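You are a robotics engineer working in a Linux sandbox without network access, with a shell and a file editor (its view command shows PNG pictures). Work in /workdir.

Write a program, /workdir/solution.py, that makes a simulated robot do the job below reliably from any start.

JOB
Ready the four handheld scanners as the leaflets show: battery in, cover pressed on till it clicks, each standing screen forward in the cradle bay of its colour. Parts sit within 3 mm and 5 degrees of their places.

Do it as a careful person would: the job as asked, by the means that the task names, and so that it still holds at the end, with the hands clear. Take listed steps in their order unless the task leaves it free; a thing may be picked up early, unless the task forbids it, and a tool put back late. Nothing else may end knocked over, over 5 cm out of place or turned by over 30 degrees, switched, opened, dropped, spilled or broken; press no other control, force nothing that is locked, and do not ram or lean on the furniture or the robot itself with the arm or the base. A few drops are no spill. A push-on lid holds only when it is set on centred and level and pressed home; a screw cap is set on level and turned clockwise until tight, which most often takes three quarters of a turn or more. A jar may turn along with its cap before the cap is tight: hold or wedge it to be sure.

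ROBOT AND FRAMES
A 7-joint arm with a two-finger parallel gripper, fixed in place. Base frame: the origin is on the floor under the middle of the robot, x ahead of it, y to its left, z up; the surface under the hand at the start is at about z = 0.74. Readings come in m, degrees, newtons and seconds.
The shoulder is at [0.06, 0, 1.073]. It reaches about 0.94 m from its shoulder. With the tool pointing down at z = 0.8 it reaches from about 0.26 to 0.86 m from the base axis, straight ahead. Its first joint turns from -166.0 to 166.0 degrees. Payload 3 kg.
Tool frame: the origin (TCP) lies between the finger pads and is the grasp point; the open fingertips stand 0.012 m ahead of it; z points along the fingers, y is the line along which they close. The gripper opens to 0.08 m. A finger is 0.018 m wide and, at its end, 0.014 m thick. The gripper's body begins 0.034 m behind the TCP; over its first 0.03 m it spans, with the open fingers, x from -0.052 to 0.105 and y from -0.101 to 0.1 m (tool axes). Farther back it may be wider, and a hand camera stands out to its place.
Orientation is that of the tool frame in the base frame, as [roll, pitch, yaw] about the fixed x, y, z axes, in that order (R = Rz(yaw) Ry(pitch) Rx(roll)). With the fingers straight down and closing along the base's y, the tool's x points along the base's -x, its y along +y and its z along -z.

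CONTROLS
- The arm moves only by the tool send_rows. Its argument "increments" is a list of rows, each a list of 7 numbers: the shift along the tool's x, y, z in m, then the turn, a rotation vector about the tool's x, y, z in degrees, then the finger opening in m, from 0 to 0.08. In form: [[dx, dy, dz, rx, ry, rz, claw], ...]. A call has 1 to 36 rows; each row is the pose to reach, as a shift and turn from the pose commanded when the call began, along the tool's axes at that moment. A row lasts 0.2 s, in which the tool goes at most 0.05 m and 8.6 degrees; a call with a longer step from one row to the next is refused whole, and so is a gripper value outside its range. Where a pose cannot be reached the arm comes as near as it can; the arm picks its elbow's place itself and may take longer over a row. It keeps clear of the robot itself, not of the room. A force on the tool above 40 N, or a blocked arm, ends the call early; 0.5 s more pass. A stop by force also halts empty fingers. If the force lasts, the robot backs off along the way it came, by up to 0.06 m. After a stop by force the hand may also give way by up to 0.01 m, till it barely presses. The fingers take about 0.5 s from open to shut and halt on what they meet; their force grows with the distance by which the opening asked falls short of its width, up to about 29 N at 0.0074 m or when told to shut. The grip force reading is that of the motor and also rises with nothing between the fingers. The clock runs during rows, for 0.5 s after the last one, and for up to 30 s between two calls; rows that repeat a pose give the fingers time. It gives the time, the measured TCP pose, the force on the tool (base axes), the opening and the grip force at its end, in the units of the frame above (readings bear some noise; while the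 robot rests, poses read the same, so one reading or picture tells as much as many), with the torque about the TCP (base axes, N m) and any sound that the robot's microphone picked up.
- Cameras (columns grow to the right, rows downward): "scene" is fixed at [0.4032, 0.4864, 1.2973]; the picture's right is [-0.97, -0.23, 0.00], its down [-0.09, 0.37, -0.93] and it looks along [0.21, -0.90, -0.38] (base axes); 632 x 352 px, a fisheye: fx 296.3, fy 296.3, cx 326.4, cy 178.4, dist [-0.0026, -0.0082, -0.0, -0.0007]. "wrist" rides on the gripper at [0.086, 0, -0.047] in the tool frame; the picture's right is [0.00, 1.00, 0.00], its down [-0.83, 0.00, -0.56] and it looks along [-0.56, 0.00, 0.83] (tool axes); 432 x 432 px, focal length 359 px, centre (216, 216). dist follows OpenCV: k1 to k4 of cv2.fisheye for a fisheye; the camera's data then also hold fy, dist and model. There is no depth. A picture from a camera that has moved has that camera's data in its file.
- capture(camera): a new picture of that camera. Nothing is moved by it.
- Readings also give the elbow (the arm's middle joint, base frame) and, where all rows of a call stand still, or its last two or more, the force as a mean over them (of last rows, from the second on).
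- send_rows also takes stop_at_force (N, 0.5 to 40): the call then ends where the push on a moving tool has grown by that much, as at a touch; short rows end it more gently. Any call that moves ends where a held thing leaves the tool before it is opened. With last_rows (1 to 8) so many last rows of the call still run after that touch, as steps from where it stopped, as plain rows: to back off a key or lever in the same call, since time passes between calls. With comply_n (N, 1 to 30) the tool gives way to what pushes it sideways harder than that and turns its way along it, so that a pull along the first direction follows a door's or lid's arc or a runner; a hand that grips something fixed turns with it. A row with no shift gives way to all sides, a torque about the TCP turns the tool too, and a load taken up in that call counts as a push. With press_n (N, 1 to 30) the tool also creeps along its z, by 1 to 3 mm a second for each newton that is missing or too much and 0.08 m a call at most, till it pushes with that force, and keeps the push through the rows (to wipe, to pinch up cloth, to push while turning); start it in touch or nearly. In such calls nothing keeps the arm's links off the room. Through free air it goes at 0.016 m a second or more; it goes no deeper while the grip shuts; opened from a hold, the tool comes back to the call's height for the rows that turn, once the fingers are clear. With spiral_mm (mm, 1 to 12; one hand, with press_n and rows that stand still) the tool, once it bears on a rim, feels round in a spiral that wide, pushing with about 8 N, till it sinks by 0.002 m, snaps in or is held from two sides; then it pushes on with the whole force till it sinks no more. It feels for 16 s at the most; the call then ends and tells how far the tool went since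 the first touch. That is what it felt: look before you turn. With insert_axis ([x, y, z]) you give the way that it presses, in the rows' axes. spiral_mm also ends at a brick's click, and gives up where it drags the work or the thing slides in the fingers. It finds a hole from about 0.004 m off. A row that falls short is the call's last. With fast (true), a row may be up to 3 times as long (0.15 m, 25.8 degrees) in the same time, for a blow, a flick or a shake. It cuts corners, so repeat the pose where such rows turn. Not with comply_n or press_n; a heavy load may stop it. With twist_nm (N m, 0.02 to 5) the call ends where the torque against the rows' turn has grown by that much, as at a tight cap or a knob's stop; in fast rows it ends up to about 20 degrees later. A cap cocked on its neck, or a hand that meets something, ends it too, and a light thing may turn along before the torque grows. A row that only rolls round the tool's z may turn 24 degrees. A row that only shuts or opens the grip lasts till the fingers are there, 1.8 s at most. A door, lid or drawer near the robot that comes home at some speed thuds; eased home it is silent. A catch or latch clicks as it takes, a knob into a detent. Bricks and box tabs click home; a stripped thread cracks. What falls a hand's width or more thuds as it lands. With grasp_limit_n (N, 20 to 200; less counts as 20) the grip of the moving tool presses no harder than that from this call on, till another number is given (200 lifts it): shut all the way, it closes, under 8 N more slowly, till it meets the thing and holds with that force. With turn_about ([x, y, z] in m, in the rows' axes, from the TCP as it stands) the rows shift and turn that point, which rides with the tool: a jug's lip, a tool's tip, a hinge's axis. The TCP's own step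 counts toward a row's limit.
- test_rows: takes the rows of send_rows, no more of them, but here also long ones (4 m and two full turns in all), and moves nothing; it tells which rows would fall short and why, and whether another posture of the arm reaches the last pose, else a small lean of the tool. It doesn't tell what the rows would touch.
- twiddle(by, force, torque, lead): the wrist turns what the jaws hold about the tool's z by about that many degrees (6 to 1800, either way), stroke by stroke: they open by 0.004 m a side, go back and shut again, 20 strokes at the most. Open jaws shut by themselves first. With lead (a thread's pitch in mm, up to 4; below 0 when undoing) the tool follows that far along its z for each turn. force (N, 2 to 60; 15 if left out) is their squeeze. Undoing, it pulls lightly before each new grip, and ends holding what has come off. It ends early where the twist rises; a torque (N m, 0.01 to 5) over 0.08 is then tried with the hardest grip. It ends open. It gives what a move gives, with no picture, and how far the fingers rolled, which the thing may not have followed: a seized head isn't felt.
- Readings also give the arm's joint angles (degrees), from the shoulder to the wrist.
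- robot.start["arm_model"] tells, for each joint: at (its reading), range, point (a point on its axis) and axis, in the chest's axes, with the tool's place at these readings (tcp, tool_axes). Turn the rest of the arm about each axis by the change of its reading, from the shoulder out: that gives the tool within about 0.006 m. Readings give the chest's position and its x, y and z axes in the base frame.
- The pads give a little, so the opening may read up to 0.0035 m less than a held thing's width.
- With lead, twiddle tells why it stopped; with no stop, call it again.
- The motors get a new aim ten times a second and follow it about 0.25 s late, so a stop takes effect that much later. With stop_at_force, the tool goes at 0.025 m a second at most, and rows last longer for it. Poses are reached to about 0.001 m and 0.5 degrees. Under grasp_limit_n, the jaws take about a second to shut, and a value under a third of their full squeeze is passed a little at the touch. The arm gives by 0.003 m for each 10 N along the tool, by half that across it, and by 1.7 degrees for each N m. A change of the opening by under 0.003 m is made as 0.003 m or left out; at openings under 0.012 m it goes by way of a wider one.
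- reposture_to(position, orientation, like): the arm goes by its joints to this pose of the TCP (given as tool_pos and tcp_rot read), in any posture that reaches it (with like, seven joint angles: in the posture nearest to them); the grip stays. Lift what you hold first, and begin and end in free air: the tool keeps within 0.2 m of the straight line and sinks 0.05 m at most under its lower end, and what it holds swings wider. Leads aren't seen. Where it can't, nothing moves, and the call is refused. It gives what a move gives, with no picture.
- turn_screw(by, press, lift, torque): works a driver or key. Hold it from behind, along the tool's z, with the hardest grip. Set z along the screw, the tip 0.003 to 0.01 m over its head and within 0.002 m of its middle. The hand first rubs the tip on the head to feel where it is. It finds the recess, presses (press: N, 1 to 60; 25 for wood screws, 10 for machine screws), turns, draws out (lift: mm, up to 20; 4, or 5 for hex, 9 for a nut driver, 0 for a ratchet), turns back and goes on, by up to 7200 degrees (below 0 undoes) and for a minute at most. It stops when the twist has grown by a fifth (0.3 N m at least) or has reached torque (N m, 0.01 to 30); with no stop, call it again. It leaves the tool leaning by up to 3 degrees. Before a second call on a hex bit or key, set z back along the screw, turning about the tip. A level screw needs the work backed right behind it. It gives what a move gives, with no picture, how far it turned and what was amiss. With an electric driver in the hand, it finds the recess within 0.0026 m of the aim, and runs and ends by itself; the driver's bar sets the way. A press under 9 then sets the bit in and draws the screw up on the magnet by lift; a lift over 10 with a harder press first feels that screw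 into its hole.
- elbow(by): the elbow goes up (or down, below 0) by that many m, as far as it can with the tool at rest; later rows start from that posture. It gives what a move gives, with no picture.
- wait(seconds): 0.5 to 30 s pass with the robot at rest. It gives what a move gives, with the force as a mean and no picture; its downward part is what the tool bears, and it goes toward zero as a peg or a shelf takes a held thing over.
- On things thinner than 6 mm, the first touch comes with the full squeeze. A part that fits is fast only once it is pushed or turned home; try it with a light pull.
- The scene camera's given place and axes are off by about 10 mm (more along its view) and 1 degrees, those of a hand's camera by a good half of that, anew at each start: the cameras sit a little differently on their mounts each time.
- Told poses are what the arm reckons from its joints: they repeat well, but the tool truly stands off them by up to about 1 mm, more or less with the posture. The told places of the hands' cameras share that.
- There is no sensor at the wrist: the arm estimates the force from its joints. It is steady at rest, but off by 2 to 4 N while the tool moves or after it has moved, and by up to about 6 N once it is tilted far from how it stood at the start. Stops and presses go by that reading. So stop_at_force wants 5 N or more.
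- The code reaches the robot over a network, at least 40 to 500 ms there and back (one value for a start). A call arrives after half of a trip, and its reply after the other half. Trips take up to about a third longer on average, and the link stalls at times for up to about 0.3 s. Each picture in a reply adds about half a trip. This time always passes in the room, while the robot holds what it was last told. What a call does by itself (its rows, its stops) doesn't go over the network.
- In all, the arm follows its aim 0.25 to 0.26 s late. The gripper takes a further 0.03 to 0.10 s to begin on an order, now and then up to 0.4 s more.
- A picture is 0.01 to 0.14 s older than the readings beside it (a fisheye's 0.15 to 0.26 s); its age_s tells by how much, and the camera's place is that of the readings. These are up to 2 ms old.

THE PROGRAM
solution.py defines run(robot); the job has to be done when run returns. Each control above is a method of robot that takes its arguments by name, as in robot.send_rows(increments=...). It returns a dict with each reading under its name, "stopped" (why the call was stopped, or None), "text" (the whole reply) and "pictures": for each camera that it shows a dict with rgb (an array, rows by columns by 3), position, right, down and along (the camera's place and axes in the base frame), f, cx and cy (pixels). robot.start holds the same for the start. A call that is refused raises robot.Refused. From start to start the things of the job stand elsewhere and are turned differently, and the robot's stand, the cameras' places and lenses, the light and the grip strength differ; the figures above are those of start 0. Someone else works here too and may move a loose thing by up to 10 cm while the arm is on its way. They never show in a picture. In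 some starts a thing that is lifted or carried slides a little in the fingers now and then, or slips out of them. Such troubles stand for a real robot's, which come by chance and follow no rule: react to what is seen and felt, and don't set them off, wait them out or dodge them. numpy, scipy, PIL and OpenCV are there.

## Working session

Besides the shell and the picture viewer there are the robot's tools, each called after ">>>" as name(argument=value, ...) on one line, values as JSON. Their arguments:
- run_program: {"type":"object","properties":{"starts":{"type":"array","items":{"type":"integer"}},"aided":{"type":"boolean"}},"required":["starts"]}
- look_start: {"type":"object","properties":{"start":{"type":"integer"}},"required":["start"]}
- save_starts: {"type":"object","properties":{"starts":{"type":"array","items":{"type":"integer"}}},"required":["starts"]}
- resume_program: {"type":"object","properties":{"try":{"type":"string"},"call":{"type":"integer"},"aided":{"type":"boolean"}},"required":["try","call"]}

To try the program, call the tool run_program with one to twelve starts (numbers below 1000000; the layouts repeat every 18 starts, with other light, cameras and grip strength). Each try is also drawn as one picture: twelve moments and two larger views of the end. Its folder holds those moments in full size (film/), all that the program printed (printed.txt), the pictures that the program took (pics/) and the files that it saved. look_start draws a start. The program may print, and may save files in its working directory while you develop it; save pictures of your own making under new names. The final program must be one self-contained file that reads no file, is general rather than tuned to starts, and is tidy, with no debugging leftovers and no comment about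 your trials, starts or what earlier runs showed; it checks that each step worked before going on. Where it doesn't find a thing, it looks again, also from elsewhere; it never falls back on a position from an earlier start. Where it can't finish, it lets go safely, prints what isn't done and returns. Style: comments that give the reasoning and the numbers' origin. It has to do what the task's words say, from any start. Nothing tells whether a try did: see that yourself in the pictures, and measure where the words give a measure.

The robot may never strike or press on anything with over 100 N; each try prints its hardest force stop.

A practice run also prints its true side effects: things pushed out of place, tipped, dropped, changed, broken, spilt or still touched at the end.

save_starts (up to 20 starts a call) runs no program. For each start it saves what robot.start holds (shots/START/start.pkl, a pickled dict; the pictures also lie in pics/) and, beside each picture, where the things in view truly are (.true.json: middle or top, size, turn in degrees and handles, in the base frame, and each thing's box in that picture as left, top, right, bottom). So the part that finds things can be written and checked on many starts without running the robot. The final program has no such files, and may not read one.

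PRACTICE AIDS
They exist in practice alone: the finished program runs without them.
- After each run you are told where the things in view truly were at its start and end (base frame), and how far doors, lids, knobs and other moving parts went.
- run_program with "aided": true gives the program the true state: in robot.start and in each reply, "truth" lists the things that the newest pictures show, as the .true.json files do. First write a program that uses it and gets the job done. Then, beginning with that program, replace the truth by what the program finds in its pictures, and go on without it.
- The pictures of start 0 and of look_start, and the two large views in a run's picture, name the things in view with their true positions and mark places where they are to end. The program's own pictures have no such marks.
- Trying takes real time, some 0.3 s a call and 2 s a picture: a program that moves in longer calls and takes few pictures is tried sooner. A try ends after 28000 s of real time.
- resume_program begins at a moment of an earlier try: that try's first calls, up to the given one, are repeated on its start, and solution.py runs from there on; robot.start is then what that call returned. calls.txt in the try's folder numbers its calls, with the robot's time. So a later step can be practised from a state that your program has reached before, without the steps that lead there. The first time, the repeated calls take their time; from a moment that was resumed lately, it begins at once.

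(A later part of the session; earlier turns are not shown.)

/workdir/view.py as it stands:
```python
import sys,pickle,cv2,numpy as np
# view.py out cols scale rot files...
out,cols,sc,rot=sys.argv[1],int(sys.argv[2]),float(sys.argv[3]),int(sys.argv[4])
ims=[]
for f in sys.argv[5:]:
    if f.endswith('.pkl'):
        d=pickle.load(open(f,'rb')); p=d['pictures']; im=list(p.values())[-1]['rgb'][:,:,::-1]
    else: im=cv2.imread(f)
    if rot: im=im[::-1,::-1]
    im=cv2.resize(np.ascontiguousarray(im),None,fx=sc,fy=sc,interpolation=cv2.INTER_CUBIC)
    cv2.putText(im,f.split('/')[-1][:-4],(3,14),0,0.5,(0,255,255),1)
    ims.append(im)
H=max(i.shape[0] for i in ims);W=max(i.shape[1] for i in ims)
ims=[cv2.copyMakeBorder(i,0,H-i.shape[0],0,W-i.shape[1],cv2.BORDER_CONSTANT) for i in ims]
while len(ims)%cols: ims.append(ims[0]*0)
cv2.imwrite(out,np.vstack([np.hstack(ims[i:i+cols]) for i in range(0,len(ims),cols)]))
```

View /workdir/tmp/a.png

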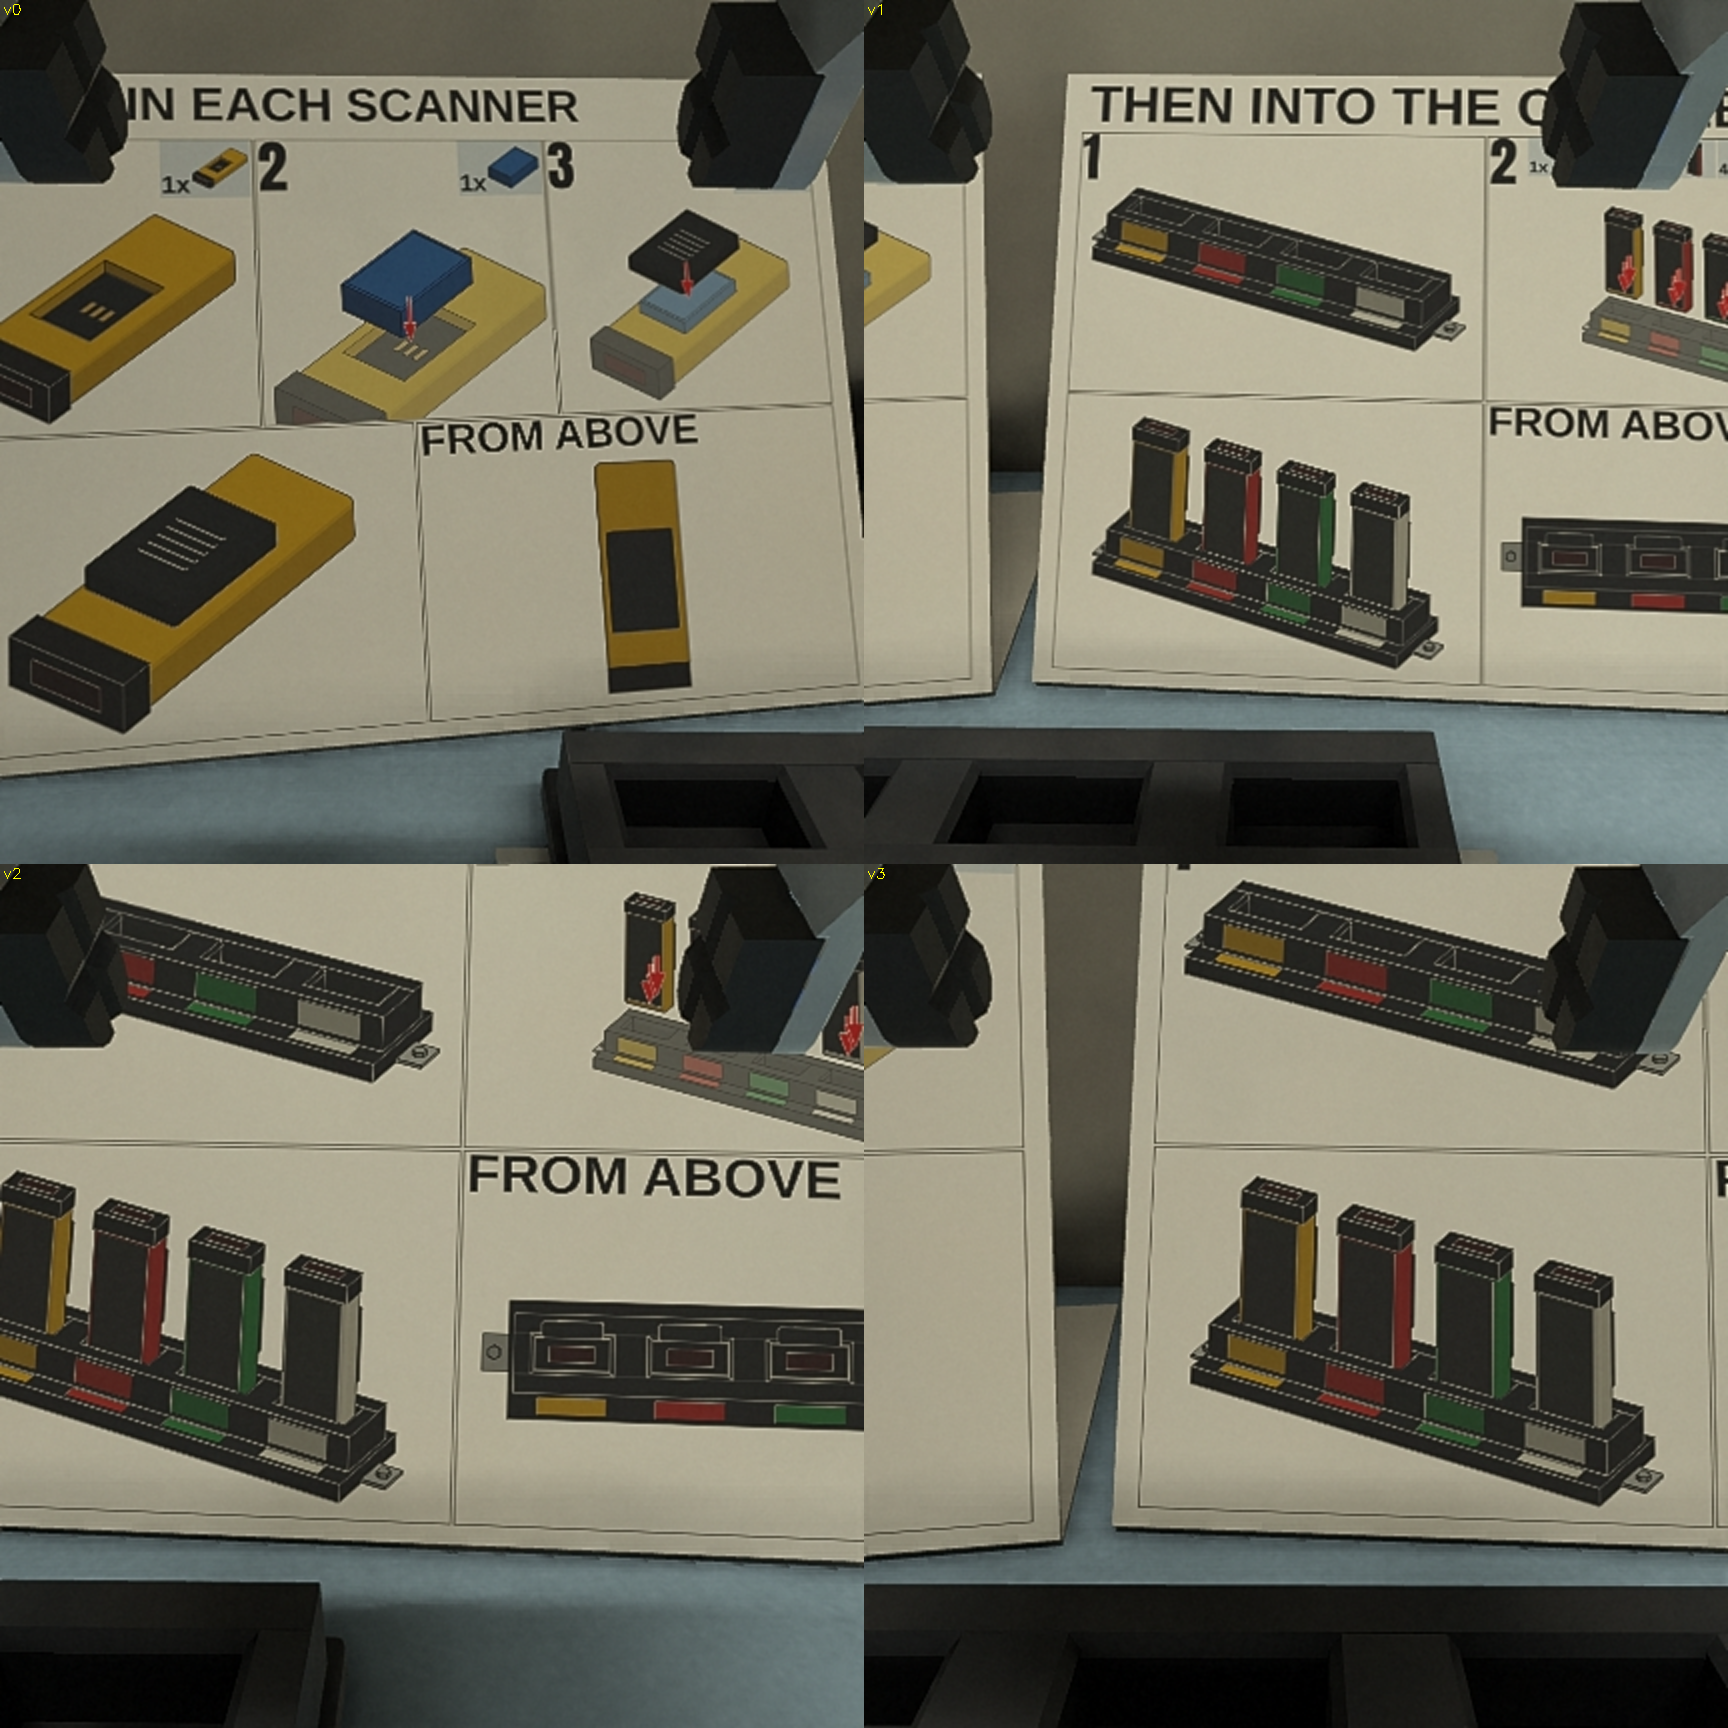

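View /workdir/tmp/b.png

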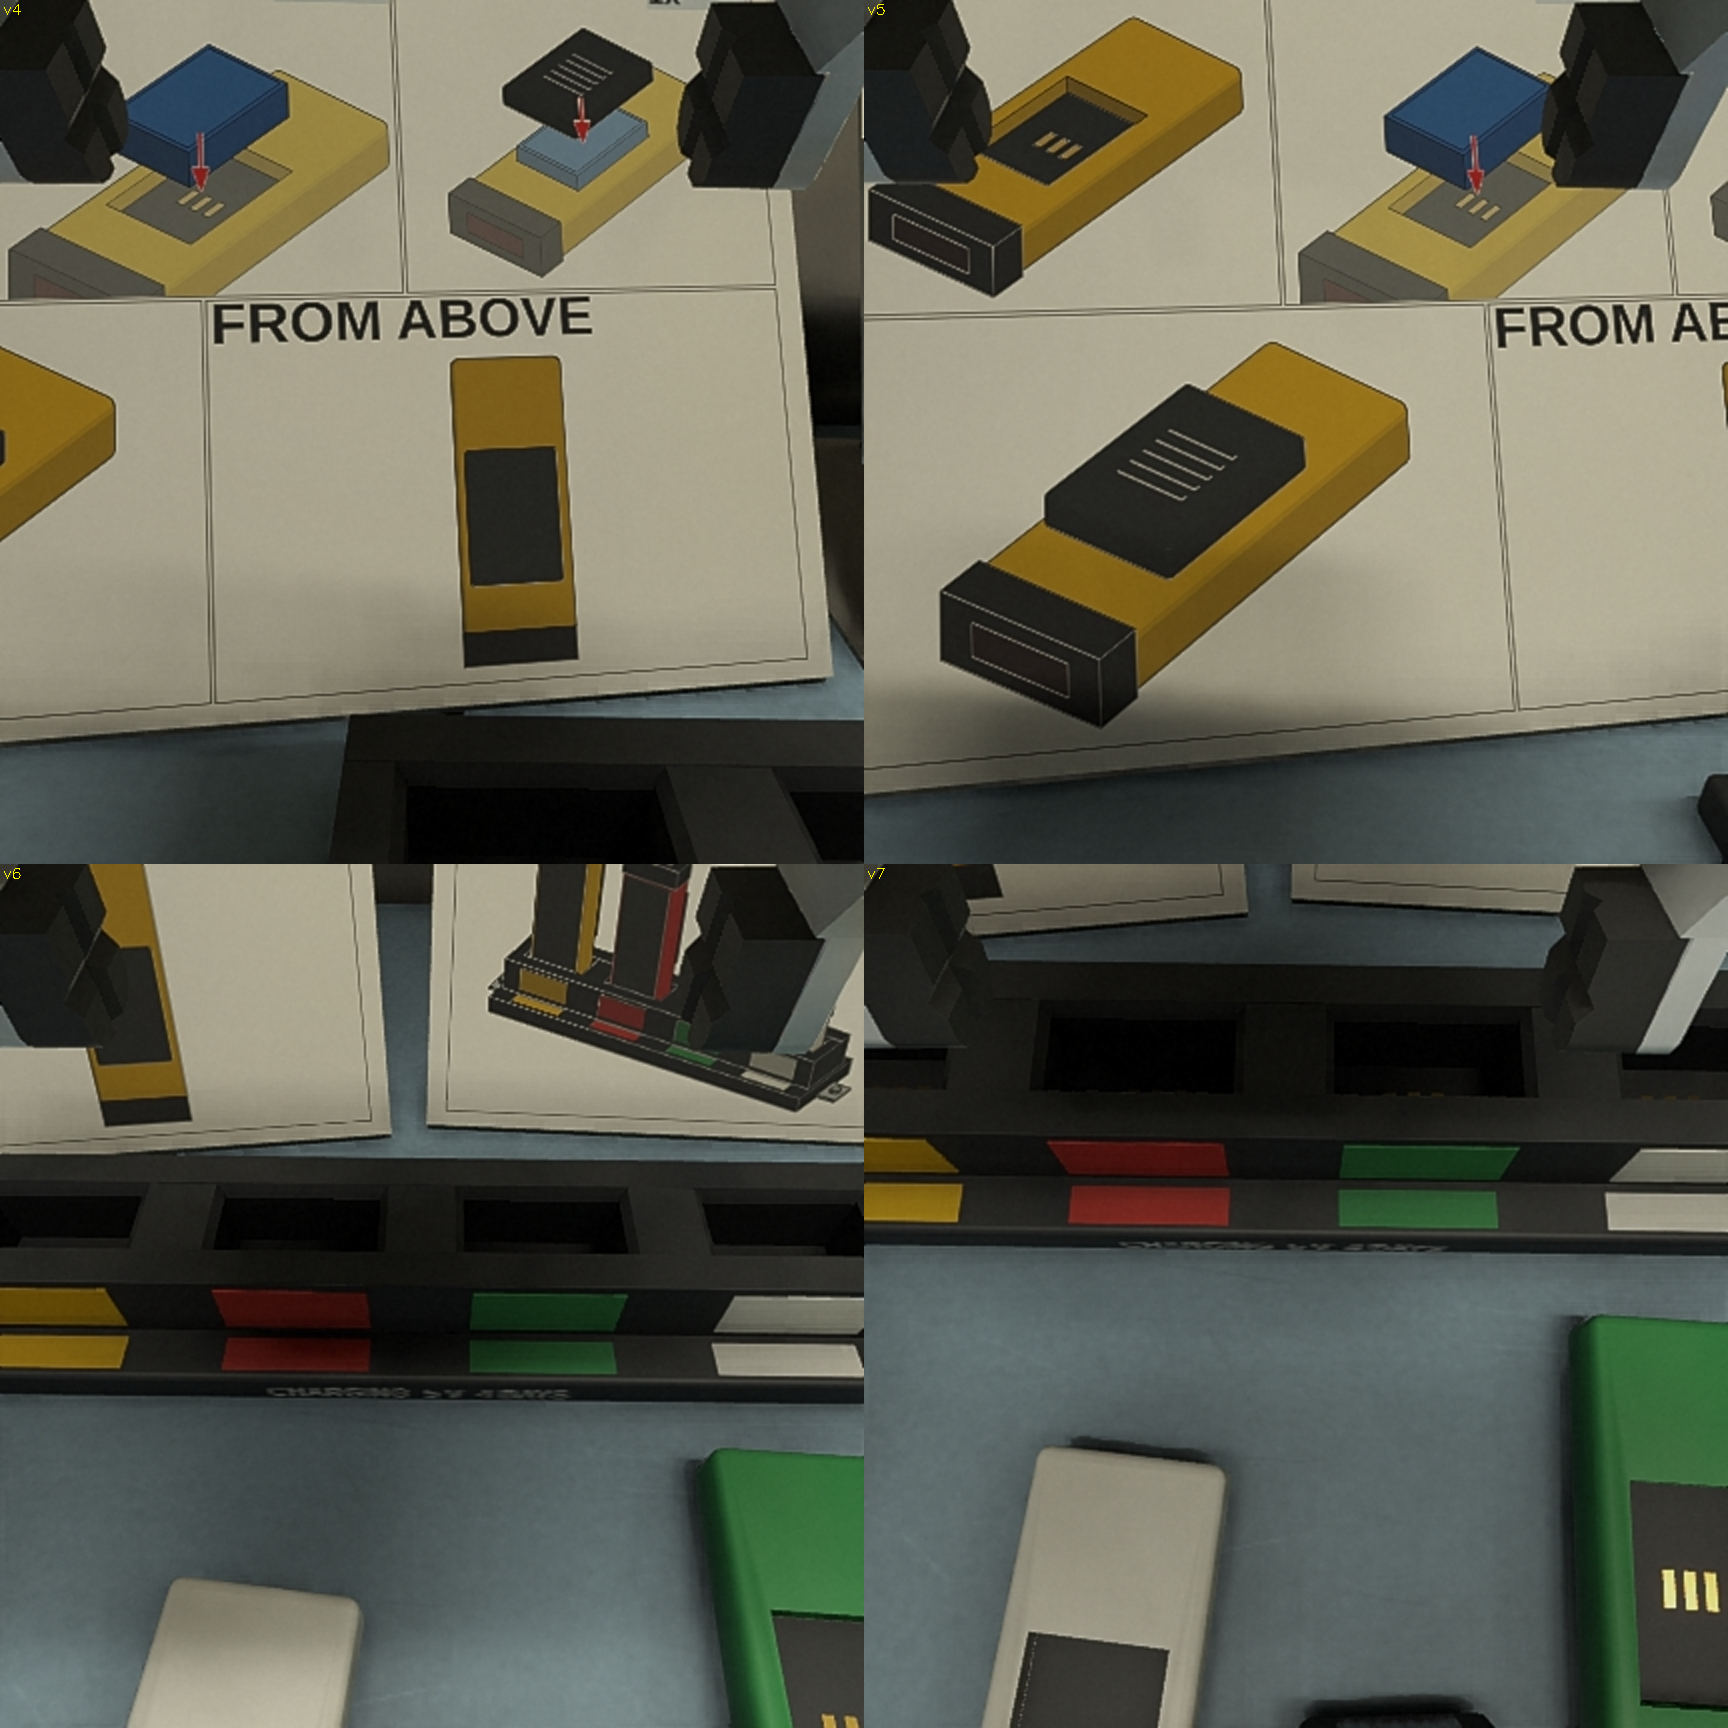

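View /workdir/tmp/c.png

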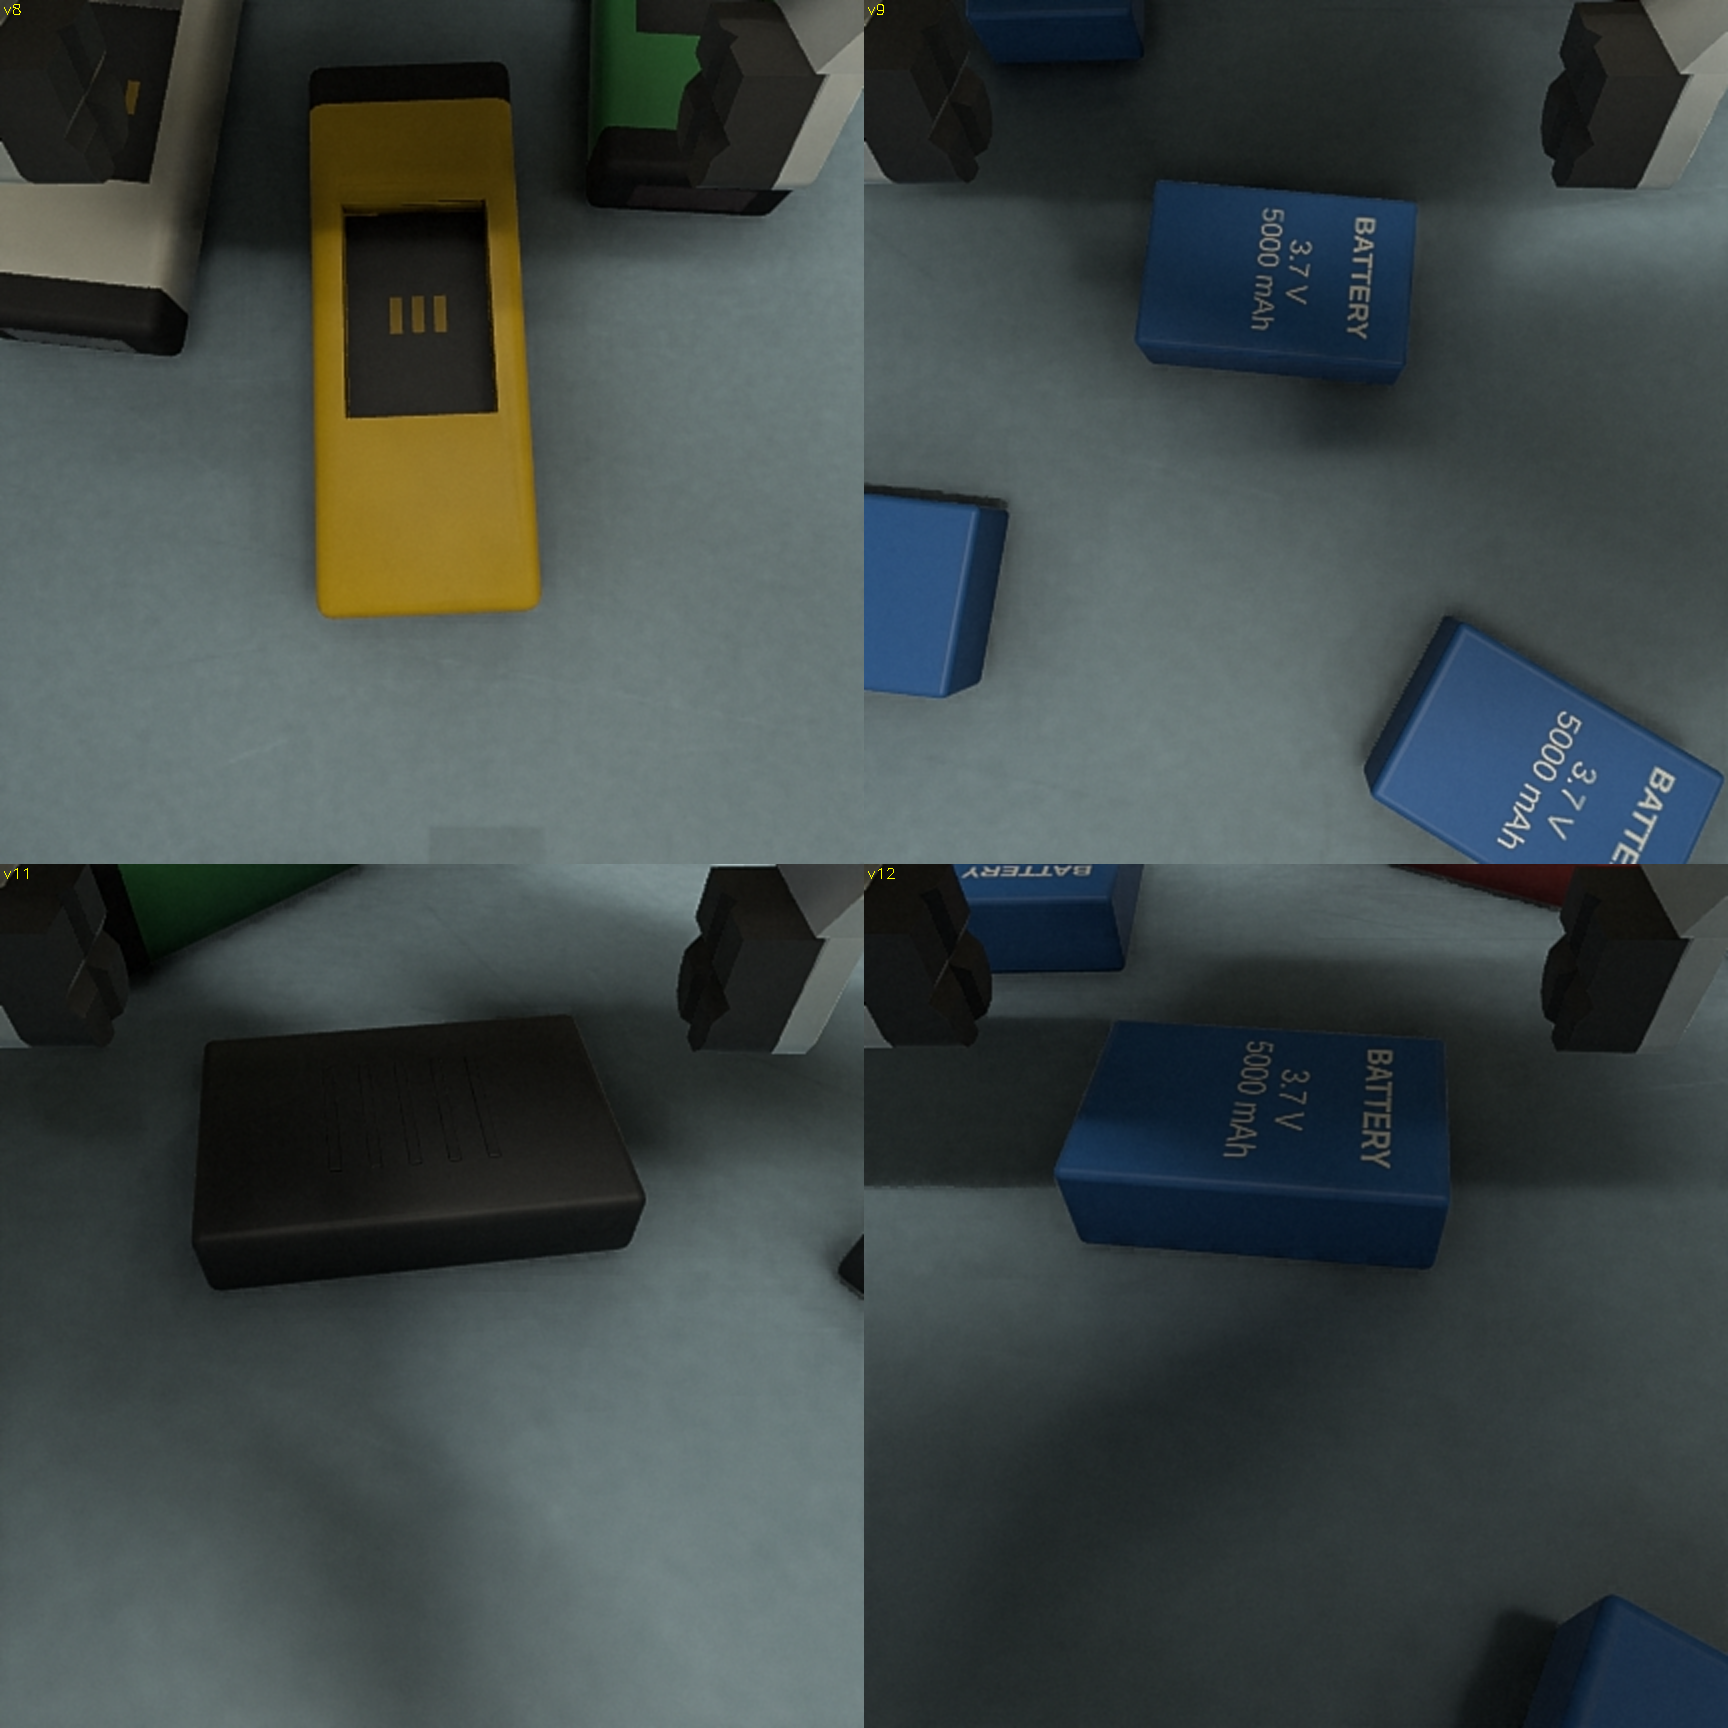

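```bash
cd /workdir; cat > lib0.py <<'E'
import numpy as np, cv2, pickle
from scipy.spatial.transform import Rotation as Rot
def rpy(r): return Rot.from_euler('xyz', r, degrees=True).as_matrix()
def rv(v): return Rot.from_rotvec(np.array(v,float), degrees=True).as_matrix()
DOWN=np.diag([-1.,1,-1])
def toolR(yaw=0,pitch=0):
    # pitch>0: fingers point forward (away along heading)
    return rv([0,0,yaw])@rv([0,-pitch,0])@DOWN
CAMP=np.array([0.086,0,-0.047]); CAMA=np.array([-0.5631,0,0.8264])
class Arm:
    def __init__(s,robot):
        s.r=robot; s.take(robot.start); s.claw=0.08; s.n=0; s.cp=s.p.copy(); s.cR=s.R.copy()
    def take(s,rep):
        s.rep=rep; s.p=np.array(rep['tool_pos']); s.R=rpy(rep['tcp_rot'])
        return rep
    def rows(s,p,R,claw,step=0.04,turn=7.):
        d=s.cR.T@(np.array(p)-s.cp); w=Rot.from_matrix(s.cR.T@R).as_rotvec(degrees=True)
        n=int(max(1,np.ceil(np.linalg.norm(d)/step),np.ceil(np.linalg.norm(w)/turn)))
        return [[*map(float,d*k/n),*map(float,w*k/n),claw] for k in range(1,n+1)]
    def move(s,p=None,R=None,claw=None,step=0.04,turn=7.,hold=0,**kw):
        if R is None:R=s.cR
        if p is None:p=s.cp
        p=np.array(p,float)
        if claw is not None:s.claw=claw
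        while True:
            rows=s.rows(p,R,s.claw,step,turn)
            last=len(rows)+hold<=36
            if last: rows+=[rows[-1]]*hold
            rows=rows[:36]
            rep=s.take(s.r.send_rows(increments=rows,**kw))
            s.cp=s.cp+s.cR@np.array(rows[-1][:3]); s.cR=s.cR@rv(rows[-1][3:6])
            if rep['stopped'] or 'press_n' in kw or 'comply_n' in kw: s.cp=s.p.copy(); s.cR=s.R.copy()
            if last or rep['stopped']:break
        extra=[l for l in rep['text'].split('\n') if l.split(':')[0] not in ('time','tool_pos','tcp_rot','wrist_force','moment','opening','finger_force','joint angles','elbow','chest position','chest axes',"joints allow a turn about the tool's z of")]
        print('mv',np.round(p,4),'err',np.round((s.p-p)*1000,1),np.round(Rot.from_matrix(s.R@R.T).as_rotvec(degrees=True),2),'F',rep['wrist_force'],'M',rep['moment'],'o',rep['opening'],rep['finger_force'],'q',np.round(rep['joint angles']).astype(int),'t',rep['time'],extra or '')
        return rep
    def look(s,target,yaw,pitch,dist,name):
        R=toolR(yaw,pitch); p=np.array(target)-R@(CAMP+CAMA*dist)
        s.move(p,R,hold=1); return s.snap(name)
    def snap(s,name,cam='wrist'):
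        rep=s.r.capture(camera=cam); rep['last']={k:v for k,v in s.rep.items() if k!='pictures'}
        pickle.dump(rep,open(f'{name}.pkl','wb'))
        return rep
E
cat > e2.py <<'E'
def run(robot):
    a=Arm(robot)
    T=[0.513,0.062,0.764]
    i=0
    for yaw,pitch,d in [(0,-34,0.2),(0,0,0.2),(0,15,0.2),(45,-10,0.2),(90,-30,0.2),(90,0,0.2),(90,20,0.2),(45,-30,0.3),(-45,0,0.2),(-90,-30,0.2),(-90,0,0.2),(-90,20,0.2)]:
        rep=a.look(T,yaw,pitch,d,f's{i}'); i+=1
    print(rep.keys())
    a.move([0.55,0.1,0.95],toolR(0,0))
    for k in range(3): a.move(hold=2)
    for d in (0.0005,0.0005,0.0005,0.001,-0.001,-0.0005,-0.0005,-0.0005):
        a.move(a.cp+[d,d,0])
    i=0
    for y,yaw,pitch,d in [(0.1,0,-20,0.36),(0.1,0,0,0.3),(0.1,0,20,0.3),(0.22,0,-25,0.2),(0.22,-40,0,0.22),(0.22,-70,0,0.22),(0.14,0,-25,0.2),(-0.02,0,-25,0.2),(-0.02,40,0,0.22),(-0.02,80,0,0.22),(-0.02,0,20,0.2)]:
        a.look([0.76,y,0.78],yaw,pitch,d,f'c{i}'); i+=1
    a.move([0.5,0.1,0.95],toolR(0,0))
    i=0
    for T in ([0.47,0.343,0.75],[0.557,-0.125,0.75]):
        a.move([T[0],T[1],0.9])
        for yaw,pitch,d in [(0,-30,0.16),(50,0,0.16),(-40,10,0.17)]:
            a.look(T,yaw,pitch,d,f'p{i}'); i+=1
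        a.move(a.cp+[0,0,0.08])
    a.move([0.42,0.15,0.95],toolR(0,0)); a.snap('h0','scene')
    a.move([0.42,0.3,1.1],toolR(0,0)); a.snap('h1','scene')
    a.move([0.42,0.25,1.1],toolR(90,0)); a.snap('h2','scene')
E
cat lib0.py e2.py > solution.py
```

```text
(no output)
```

>>> run_program(starts=[0], aided=true)

```text
start 0: the program ran to its end; ended at 104 s after 81 calls; force stops 0; side effects: none; picture: runs/004_start0/film.png
truly, at the start (base frame, m): yellow handheld scanner middle [0.513, 0.062, 0.752], turned -88.0 degrees; blue battery middle [0.507, 0.487, 0.748], turned -6.0 degrees; red handheld scanner middle [0.691, 0.319, 0.752], turned 150.0 degrees; blue battery middle [0.664, 0.45, 0.748], turned 92.0 degrees; green handheld scanner middle [0.628, -0.019, 0.752], turned 87.0 degrees; blue battery middle [0.47, 0.343, 0.748], turned 150.0 degrees; white handheld scanner middle [0.586, 0.15, 0.752], turned 84.0 degrees; blue battery middle [0.574, 0.396, 0.748], turned 175.0 degrees; black battery cover middle [0.429, -0.211, 0.746], turned 28.0 degrees; black battery cover middle [0.609, -0.221, 0.746], turned -104.0 degrees; black battery cover middle [0.557, -0.125, 0.746], turned -132.0 degrees; black battery cover middle [0.767, -0.279, 0.746], turned -38.0 degrees
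truly, at the end (base frame, m): yellow handheld scanner middle [0.513, 0.062, 0.752], turned -88.0 degrees; blue battery middle [0.507, 0.487, 0.748], turned -6.0 degrees; red handheld scanner middle [0.691, 0.319, 0.752], turned 150.0 degrees; blue battery middle [0.664, 0.45, 0.748], turned 92.0 degrees; green handheld scanner middle [0.628, -0.019, 0.752], turned 87.0 degrees; blue battery middle [0.47, 0.343, 0.748], turned 150.0 degrees; white handheld scanner middle [0.586, 0.15, 0.752], turned 84.0 degrees; blue battery middle [0.574, 0.396, 0.748], turned 175.0 degrees; black battery cover middle [0.429, -0.211, 0.746], turned 28.0 degrees; black battery cover middle [0.609, -0.221, 0.746], turned -104.0 degrees; black battery cover middle [0.557, -0.125, 0.746], turned -132.0 degrees; black battery cover middle [0.767, -0.279, 0.746], turned -38.0 degrees
-98] t 65.0 
mv [ 0.6945 -0.02    0.882 ] err [-20.2 -15.5  -3.5] [-0.17 -5.7   0.12] F [-0.2, 2.3, 0.9] M [-0.15, 0.06, -0.08] o 0.0801 0.1 q [ 25  26 -23 125  56   8 -48] t 68.5 
mv [0.5  0.1  0.95] err [-25.6 -15.9 -23.3] [-0.01 -5.9  -0.2 ] F [-0.2, 1.4, -0.8] M [-0.15, -0.08, 0.03] o 0.0801 0.0 q [ 66 -15 -58 154 -27  31  32] t 70.6 
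mv [0.47  0.343 0.9  ] err [-20.7 -15.2 -26.3] [-0.01 -5.7  -0.2 ] F [-0.3, 1.5, -0.5] M [-0.14, -0.09, 0.08] o 0.0801 0.1 q [ 84  16 -41 138  14  26  32] t 72.7 
mv [0.5091 0.343  0.8259] err [-13.2 -15.9 -22.2] [ 0.09 -5.6  -0.05] F [-1.2, 1.8, -1.4] M [-0.21, -0.12, 0.1] o 0.0801 0.1 q [ 57  37 -26 109  33  63  11] t 74.5 
mv [0.4674 0.3399 0.8352] err [-14.  -15.3 -25.6] [-0.22 -5.55 -0.03] F [-1.1, 1.8, -1.1] M [-0.16, -0.12, -0.1] o 0.0801 0.1 q [ 68  24 -24 137  18  18 -21] t 77.3 
mv [0.4502 0.3596 0.8404] err [-14.2 -15.  -27.4] [-0.1  -5.69 -0.02] F [-1.1, 1.6, 1.3] M [-0.1, -0.18, -0.01] o 0.0801 0.1 q [104  37 -51 136  38  22  64] t 81.0 
mv [0.4502 0.3596 0.9204] err [-22.2 -15.5 -28. ] [ 0.05 -5.68  0.1 ] F [0.1, 1.5, -0.9] M [-0.1, -0.02, -0.01] o 0.0801 0.0 q [120  29 -71 139  27  30  70] t 82.2 
mv [ 0.557 -0.125  0.9  ] err [-20.7 -15.  -17.6] [ 0.04 -5.54  0.18] F [0.3, 0.7, 0.5] M [-0.05, -0.03, -0.09] o 0.0801 0.1 q [ 37  13 -48 146  26  12   6] t 85.4 
mv [ 0.5961 -0.125   0.8259] err [-14.1 -15.5 -13.4] [ 0.09 -5.6  -0.05] F [-2.2, 1.3, 1.2] M [-0.11, -0.34, -0.03] o 0.0801 0.0 q [ 18  40 -34 108  17  63 -25] t 87.9 
mv [ 0.5544 -0.1281  0.8352] err [-14.8 -15.4 -16.8] [-0.27 -5.77 -0.04] F [0.4, 2.0, -0.2] M [-0.17, -0.03, 0.02] o 0.0801 0.2 q [  3  20 -17 140  24  17 -85] t 90.7 
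mv [ 0.5372 -0.1084  0.8404] err [-15.4 -15.2 -18.9] [ 0.18 -5.67  0.02] F [-1.9, 0.2, -0.6] M [0.03, -0.25, 0.03] o 0.0801 0.1 q [ 23  21 -28 145  52   4 -14] t 94.3 
mv [ 0.5372 -0.1084  0.9204] err [-23.2 -14.4 -19.7] [ 0.11 -5.61  0.1 ] F [-0.4, 1.2, 0.8] M [-0.06, -0.17, 0.01] o 0.0801 0.1 q [ 65   7 -77 152  14  12  16] t 95.8 
mv [0.42 0.15 0.95] err [-25.6 -15.  -31. ] [-0.19 -5.9   0.19] F [0.8, 0.5, -0.6] M [0.02, 0.03, 0.0] o 0.0801 0.1 q [ 148   34 -115  163   48   38  -10] t 98.3 
mv [0.42 0.3  1.1 ] err [-39.5 -15.3 -31.5] [-0.29 -5.8   0.08] F [-1.0, 1.9, 0.2] M [-0.14, -0.08, 0.05] o 0.0801 0.0 q [ 156   47 -121  141   39   67   11] t 100.3 
mv [0.42 0.25 1.1 ] err [-39.7 -15.8 -32.3] [ 0.01 -5.8   0.1 ] F [-1.4, 1.5, 0.1] M [-0.1, -0.18, -0.05] o 0.0801 0.0 q [ 159   48 -128  147   38   66  -84] t 103.7
```

```bash
cd /workdir; cat runs/004_start0/printed.txt
```

```text
mv [0.5571 0.062  0.8769] err [-0.5 -0.1 -0.6] [-0.08  0.    0.06] F [-1.1, 1.8, 1.2] M [-0.23, -0.22, 0.1] o 0.0801 0.0 q [  4  27   2 109   3  78   5] t 2.0 
mv [0.4864 0.062  0.8823] err [0.3 0.8 0.4] [-0.2 -0.3 -0.3] F [-1.5, 1.4, -0.6] M [-0.06, -0.17, -0.02] o 0.0801 0.0 q [  6   1   2 151   0  28   9] t 4.0 
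mv [0.4567 0.062  0.8714] err [ 0.1 -0.6  0. ] [-0.   0.  -0.2] F [-1.6, 0.8, 0.2] M [-0.06, -0.1, 0.07] o 0.0801 0.0 q [  2  -2   3 164 -22   3  27] t 5.7 
mv [0.509  0.058  0.8851] err [ 0.2 -0.4  0.6] [-0.    0.14  0.08] F [-1.8, 2.1, 0.9] M [-0.23, -0.3, 0.02] o 0.0801 0.2 q [  7   6   1 141  -9  42 -29] t 8.3 
mv [0.513  0.0981 0.8797] err [ 0.  -0.5 -0.2] [-0.1  -0.09 -0.05] F [-0.3, 0.9, 2.0] M [-0.12, -0.19, 0.09] o 0.0801 0.1 q [ 15  11   5 136 -38  52 -41] t 11.0 
mv [0.513  0.0354 0.8823] err [ 0.1 -0.3  0.2] [-0.   0.1  0.2] F [-2.0, 2.0, -0.6] M [-0.17, -0.33, -0.1] o 0.0801 0.0 q [  1   4   4 146  -1  30 -85] t 13.0 
mv [ 0.513  -0.0035  0.866 ] err [ 0.   0.1 -0. ] [0.   0.09 0.03] F [-0.8, 2.3, -0.5] M [-0.13, 0.0, -0.04] o 0.0801 0.1 q [  -9    8    5  144   35   35 -124] t 14.6 
mv [0.5333 0.0823 0.9795] err [-0.3  0.1 -0.1] [-0.19 -0.05  0.  ] F [-0.8, 4.0, 1.2] M [-0.4, -0.33, 0.26] o 0.0801 0.1 q [  8  10   8 118 -16  80 -22] t 17.6 
mv [0.4942 0.0808 0.8823] err [-0.6 -0.2  0.1] [ 0.07 -0.07  0.1 ] F [-0.9, 2.5, 1.4] M [-0.16, -0.2, 0.03] o 0.0801 0.1 q [  7   2   3 149   0  29  56] t 21.5 
mv [0.513  0.0259 0.8797] err [ 0.1 -0.1  0.4] [ 0.1   0.09 -0.05] F [-0.9, 1.8, 0.9] M [-0.18, 0.17, -0.1] o 0.0801 0.0 q [ -3   7  -1 142  47  44  48] t 24.1 
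mv [0.513  0.0886 0.8823] err [ 0.3 -0.3 -0.2] [ 0.2  0.1 -0.2] F [-0.1, 0.7, 0.8] M [-0.08, -0.1, 0.08] o 0.0801 0.0 q [ 11   5   0 145   0  30 101] t 26.1 
mv [0.513  0.1275 0.866 ] err [0.2 0.4 0.6] [-0.2   0.09 -0.03] F [-1.8, -0.1, -0.6] M [-0.06, -0.4, 0.12] o 0.0801 0.1 q [ 73  18 -51 138  -7  38 118] t 28.2 
dict_keys(['stopped', 'text', 'taken', 'truth', 'pictures', 'last'])
mv [0.55 0.1  0.95] err [ 0.   0.2 -0.1] [ 0.  -0.1  0.2] F [-1.2, 1.4, -0.2] M [-0.18, -0.25, -0.06] o 0.0801 0.2 q [ 57   3 -46 136   3  42   9] t 31.9 
mv [0.55 0.1  0.95] err [ 0.1  0.3 -0.2] [-0.1 -0.1  0.1] F [-1.0, 1.2, -0.1] M [-0.17, -0.22, -0.06] o 0.0801 0.1 q [ 57   3 -46 136   3  42  10] t 33.1 ['mean force: [-1.04, 1.34, -0.1]']
mv [0.55 0.1  0.95] err [ 0.1  0.3 -0.2] [-0.1 -0.1  0.1] F [-1.0, 1.3, -0.1] M [-0.18, -0.22, -0.04] o 0.0801 0.1 q [ 57   3 -46 136   3  42  10] t 34.3 ['mean force: [-1.04, 1.34, -0.09]']
mv [0.55 0.1  0.95] err [ 0.1  0.3 -0.2] [-0.1 -0.1  0.1] F [-1.1, 1.3, 0.0] M [-0.18, -0.23, -0.07] o 0.0801 0.0 q [ 57   3 -46 136   3  42  10] t 35.6 ['mean force: [-1.03, 1.32, -0.05]']
mv [0.5505 0.1005 0.95  ] err [-0.4 -0.2 -0.2] [-0.1 -0.1  0.1] F [-1.0, 1.4, 0.0] M [-0.19, -0.22, -0.06] o 0.0801 0.1 q [ 57   3 -46 136   3  42  10] t 36.4 
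mv [0.551 0.101 0.95 ] err [ 0.   0.4 -0.2] [-0.1 -0.1  0.1] F [-0.9, 1.4, 0.4] M [-0.21, -0.22, -0.05] o 0.0801 0.1 q [ 57   3 -46 136   3  42   9] t 37.4 
mv [0.5515 0.1015 0.95  ] err [ 0.3  0.1 -0.2] [-0.1 -0.1  0.1] F [-1.5, 1.8, 0.6] M [-0.27, -0.27, -0.05] o 0.0801 0.1 q [ 57   3 -46 136   3  42   9] t 38.2 
mv [0.5525 0.1025 0.95  ] err [-0.1  0.2 -0.1] [-0.1 -0.1  0.1] F [-0.4, 1.8, 0.5] M [-0.29, -0.2, -0.02] o 0.0801 0.0 q [ 57   3 -46 135   3  42   9] t 39.0 
mv [0.5515 0.1015 0.95  ] err [-0.1 -0.1 -0.1] [ 0.  -0.1  0. ] F [-0.1, 2.4, 0.1] M [-0.33, -0.13, -0.03] o 0.0801 0.1 q [ 57   3 -46 136   3  42   9] t 39.9 
mv [0.551 0.101 0.95 ] err [ 0.5  0.5 -0.1] [-0.1 -0.1  0.1] F [-0.1, 2.3, 0.0] M [-0.33, -0.13, -0.03] o 0.0801 0.0 q [ 57   3 -46 136   3  42   9] t 40.7 
mv [0.5505 0.1005 0.95  ] err [ 0.3 -0.5  0. ] [ 0.  -0.1  0. ] F [0.1, 2.0, -0.7] M [-0.25, -0.08, -0.03] o 0.0801 0.1 q [ 57   3 -46 136   3  42   9] t 41.5 
mv [0.55 0.1  0.95] err [-0.1  0.  -0.2] [-0.1 -0.1  0.1] F [-0.4, 1.7, -0.4] M [-0.23, -0.14, 0.06] o 0.0801 0.0 q [ 57   3 -46 136   3  42  10] t 42.4 
mv [0.736  0.1    1.0553] err [ 0.7 -0.1  0.3] [-0.19 -0.    0.17] F [-0.5, 1.9, 0.1] M [-0.28, 0.0, 0.07] o 0.0801 0.0 q [ 25  49 -35  51  25 106  -2] t 44.5 
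mv [0.6771 0.1    0.9809] err [-0.4  0.   0.3] [-0.  -0.2 -0.2] F [-1.0, 1.7, 0.7] M [-0.18, -0.11, 0.01] o 0.0801 0.1 q [ 49  24 -44 107  20  56  -4] t 46.2 
mv [0.6134 0.1    0.9404] err [-0.2 -0.4  0.4] [ 0.  -0.2  0.1] F [-0.3, 1.3, -0.1] M [-0.1, -0.04, -0.08] o 0.0801 0.0 q [ 60  12 -48 138  14  15   2] t 47.9 
mv [0.7859 0.22   0.8984] err [-21.6 -15.1   4.7] [-0.09 -5.7   0.04] F [-1.6, 2.4, 0.7] M [-0.31, -0.22, 0.08] o 0.0801 0.0 q [ 23  70 -26  32  28 100  10] t 50.4 ['out of reach, approached as far as the arm can: row 7 (row 7: the arm is stretched; short by 0.027 m and 6.0 degrees)']
mv [0.731  0.2444 0.9148] err [-22.8 -15.5   0.6] [ 0.09 -5.95  0.05] F [-0.3, 2.2, -1.8] M [-0.21, -0.09, -0.16] o 0.0801 0.1 q [ 57  40 -44  98  33  49  40] t 53.0 
mv [0.747  0.2556 0.9148] err [-22.9 -15.1   1.6] [-0.13 -5.48  0.09] F [-1.0, 1.7, 0.2] M [-0.24, -0.16, -0.03] o 0.0801 0.2 q [ 58  46 -48  92  38  54  69] t 55.0 
mv [0.7859 0.14   0.8984] err [-21.9 -15.7   5.5] [ 0.  -5.8 -0. ] F [-1.2, 2.4, -1.5] M [-0.32, -0.09, 0.13] o 0.0801 0.1 q [ 24  60 -29  52  26  92   0] t 58.3 
mv [ 0.7859 -0.02    0.8984] err [-22.1 -15.2   5.3] [ 0.  -5.8 -0. ] F [0.1, 2.3, -0.1] M [-0.25, 0.02, 0.02] o 0.0801 0.0 q [ 16  58 -34  58  25  90 -13] t 60.3 
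mv [ 0.731  -0.0444  0.9148] err [-23.2 -14.8  -0. ] [-0.19 -5.66  0.26] F [-1.2, 2.4, -1.7] M [-0.29, -0.14, 0.05] o 0.0801 0.1 q [ 25  30 -33 108  24  43 -61] t 62.8 
mv [ 0.7534 -0.0573  0.9148] err [-23.5 -15.2   1.5] [ 0.13 -5.61 -0.05] F [-0.1, 1.5, 1.0] M [-0.21, 0.03, -0.09] o 0.0801 0.1 q [ 16  32 -25 102  20  44 -98] t 65.0 
mv [ 0.6945 -0.02    0.882 ] err [-20.2 -15.5  -3.5] [-0.17 -5.7   0.12] F [-0.2, 2.3, 0.9] M [-0.15, 0.06, -0.08] o 0.0801 0.1 q [ 25  26 -23 125  56   8 -48] t 68.5 
mv [0.5  0.1  0.95] err [-25.6 -15.9 -23.3] [-0.01 -5.9  -0.2 ] F [-0.2, 1.4, -0.8] M [-0.15, -0.08, 0.03] o 0.0801 0.0 q [ 66 -15 -58 154 -27  31  32] t 70.6 
mv [0.47  0.343 0.9  ] err [-20.7 -15.2 -26.3] [-0.01 -5.7  -0.2 ] F [-0.3, 1.5, -0.5] M [-0.14, -0.09, 0.08] o 0.0801 0.1 q [ 84  16 -41 138  14  26  32] t 72.7 
mv [0.5091 0.343  0.8259] err [-13.2 -15.9 -22.2] [ 0.09 -5.6  -0.05] F [-1.2, 1.8, -1.4] M [-0.21, -0.12, 0.1] o 0.0801 0.1 q [ 57  37 -26 109  33  63  11] t 74.5 
mv [0.4674 0.3399 0.8352] err [-14.  -15.3 -25.6] [-0.22 -5.55 -0.03] F [-1.1, 1.8, -1.1] M [-0.16, -0.12, -0.1] o 0.0801 0.1 q [ 68  24 -24 137  18  18 -21] t 77.3 
mv [0.4502 0.3596 0.8404] err [-14.2 -15.  -27.4] [-0.1  -5.69 -0.02] F [-1.1, 1.6, 1.3] M [-0.1, -0.18, -0.01] o 0.0801 0.1 q [104  37 -51 136  38  22  64] t 81.0 
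mv [0.4502 0.3596 0.9204] err [-22.2 -15.5 -28. ] [ 0.05 -5.68  0.1 ] F [0.1, 1.5, -0.9] M [-0.1, -0.02, -0.01] o 0.0801 0.0 q [120  29 -71 139  27  30  70] t 82.2 
mv [ 0.557 -0.125  0.9  ] err [-20.7 -15.  -17.6] [ 0.04 -5.54  0.18] F [0.3, 0.7, 0.5] M [-0.05, -0.03, -0.09] o 0.0801 0.1 q [ 37  13 -48 146  26  12   6] t 85.4 
mv [ 0.5961 -0.125   0.8259] err [-14.1 -15.5 -13.4] [ 0.09 -5.6  -0.05] F [-2.2, 1.3, 1.2] M [-0.11, -0.34, -0.03] o 0.0801 0.0 q [ 18  40 -34 108  17  63 -25] t 87.9 
mv [ 0.5544 -0.1281  0.8352] err [-14.8 -15.4 -16.8] [-0.27 -5.77 -0.04] F [0.4, 2.0, -0.2] M [-0.17, -0.03, 0.02] o 0.0801 0.2 q [  3  20 -17 140  24  17 -85] t 90.7 
mv [ 0.5372 -0.1084  0.8404] err [-15.4 -15.2 -18.9] [ 0.18 -5.67  0.02] F [-1.9, 0.2, -0.6] M [0.03, -0.25, 0.03] o 0.0801 0.1 q [ 23  21 -28 145  52   4 -14] t 94.3 
mv [ 0.5372 -0.1084  0.9204] err [-23.2 -14.4 -19.7] [ 0.11 -5.61  0.1 ] F [-0.4, 1.2, 0.8] M [-0.06, -0.17, 0.01] o 0.0801 0.1 q [ 65   7 -77 152  14  12  16] t 95.8 
mv [0.42 0.15 0.95] err [-25.6 -15.  -31. ] [-0.19 -5.9   0.19] F [0.8, 0.5, -0.6] M [0.02, 0.03, 0.0] o 0.0801 0.1 q [ 148   34 -115  163   48   38  -10] t 98.3 
mv [0.42 0.3  1.1 ] err [-39.5 -15.3 -31.5] [-0.29 -5.8   0.08] F [-1.0, 1.9, 0.2] M [-0.14, -0.08, 0.05] o 0.0801 0.0 q [ 156   47 -121  141   39   67   11] t 100.3 
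mv [0.42 0.25 1.1 ] err [-39.7 -15.8 -32.3] [ 0.01 -5.8   0.1 ] F [-1.4, 1.5, 0.1] M [-0.1, -0.18, -0.05] o 0.0801 0.0 q [ 159   48 -128  147   38   66  -84] t 103.7 
```

```bash
cd /workdir; R=runs/004_start0; python3 view.py tmp/a.png 4 1 1 $R/s{0..11}.pkl;  python3 view.py tmp/b.png 4 1 1 $R/c{0..10}.pkl; python3 view.py tmp/c.png 2 1.5 0 $R/h{0..2}.pkl $R/film/03*.png
```

```text
(no output)
```

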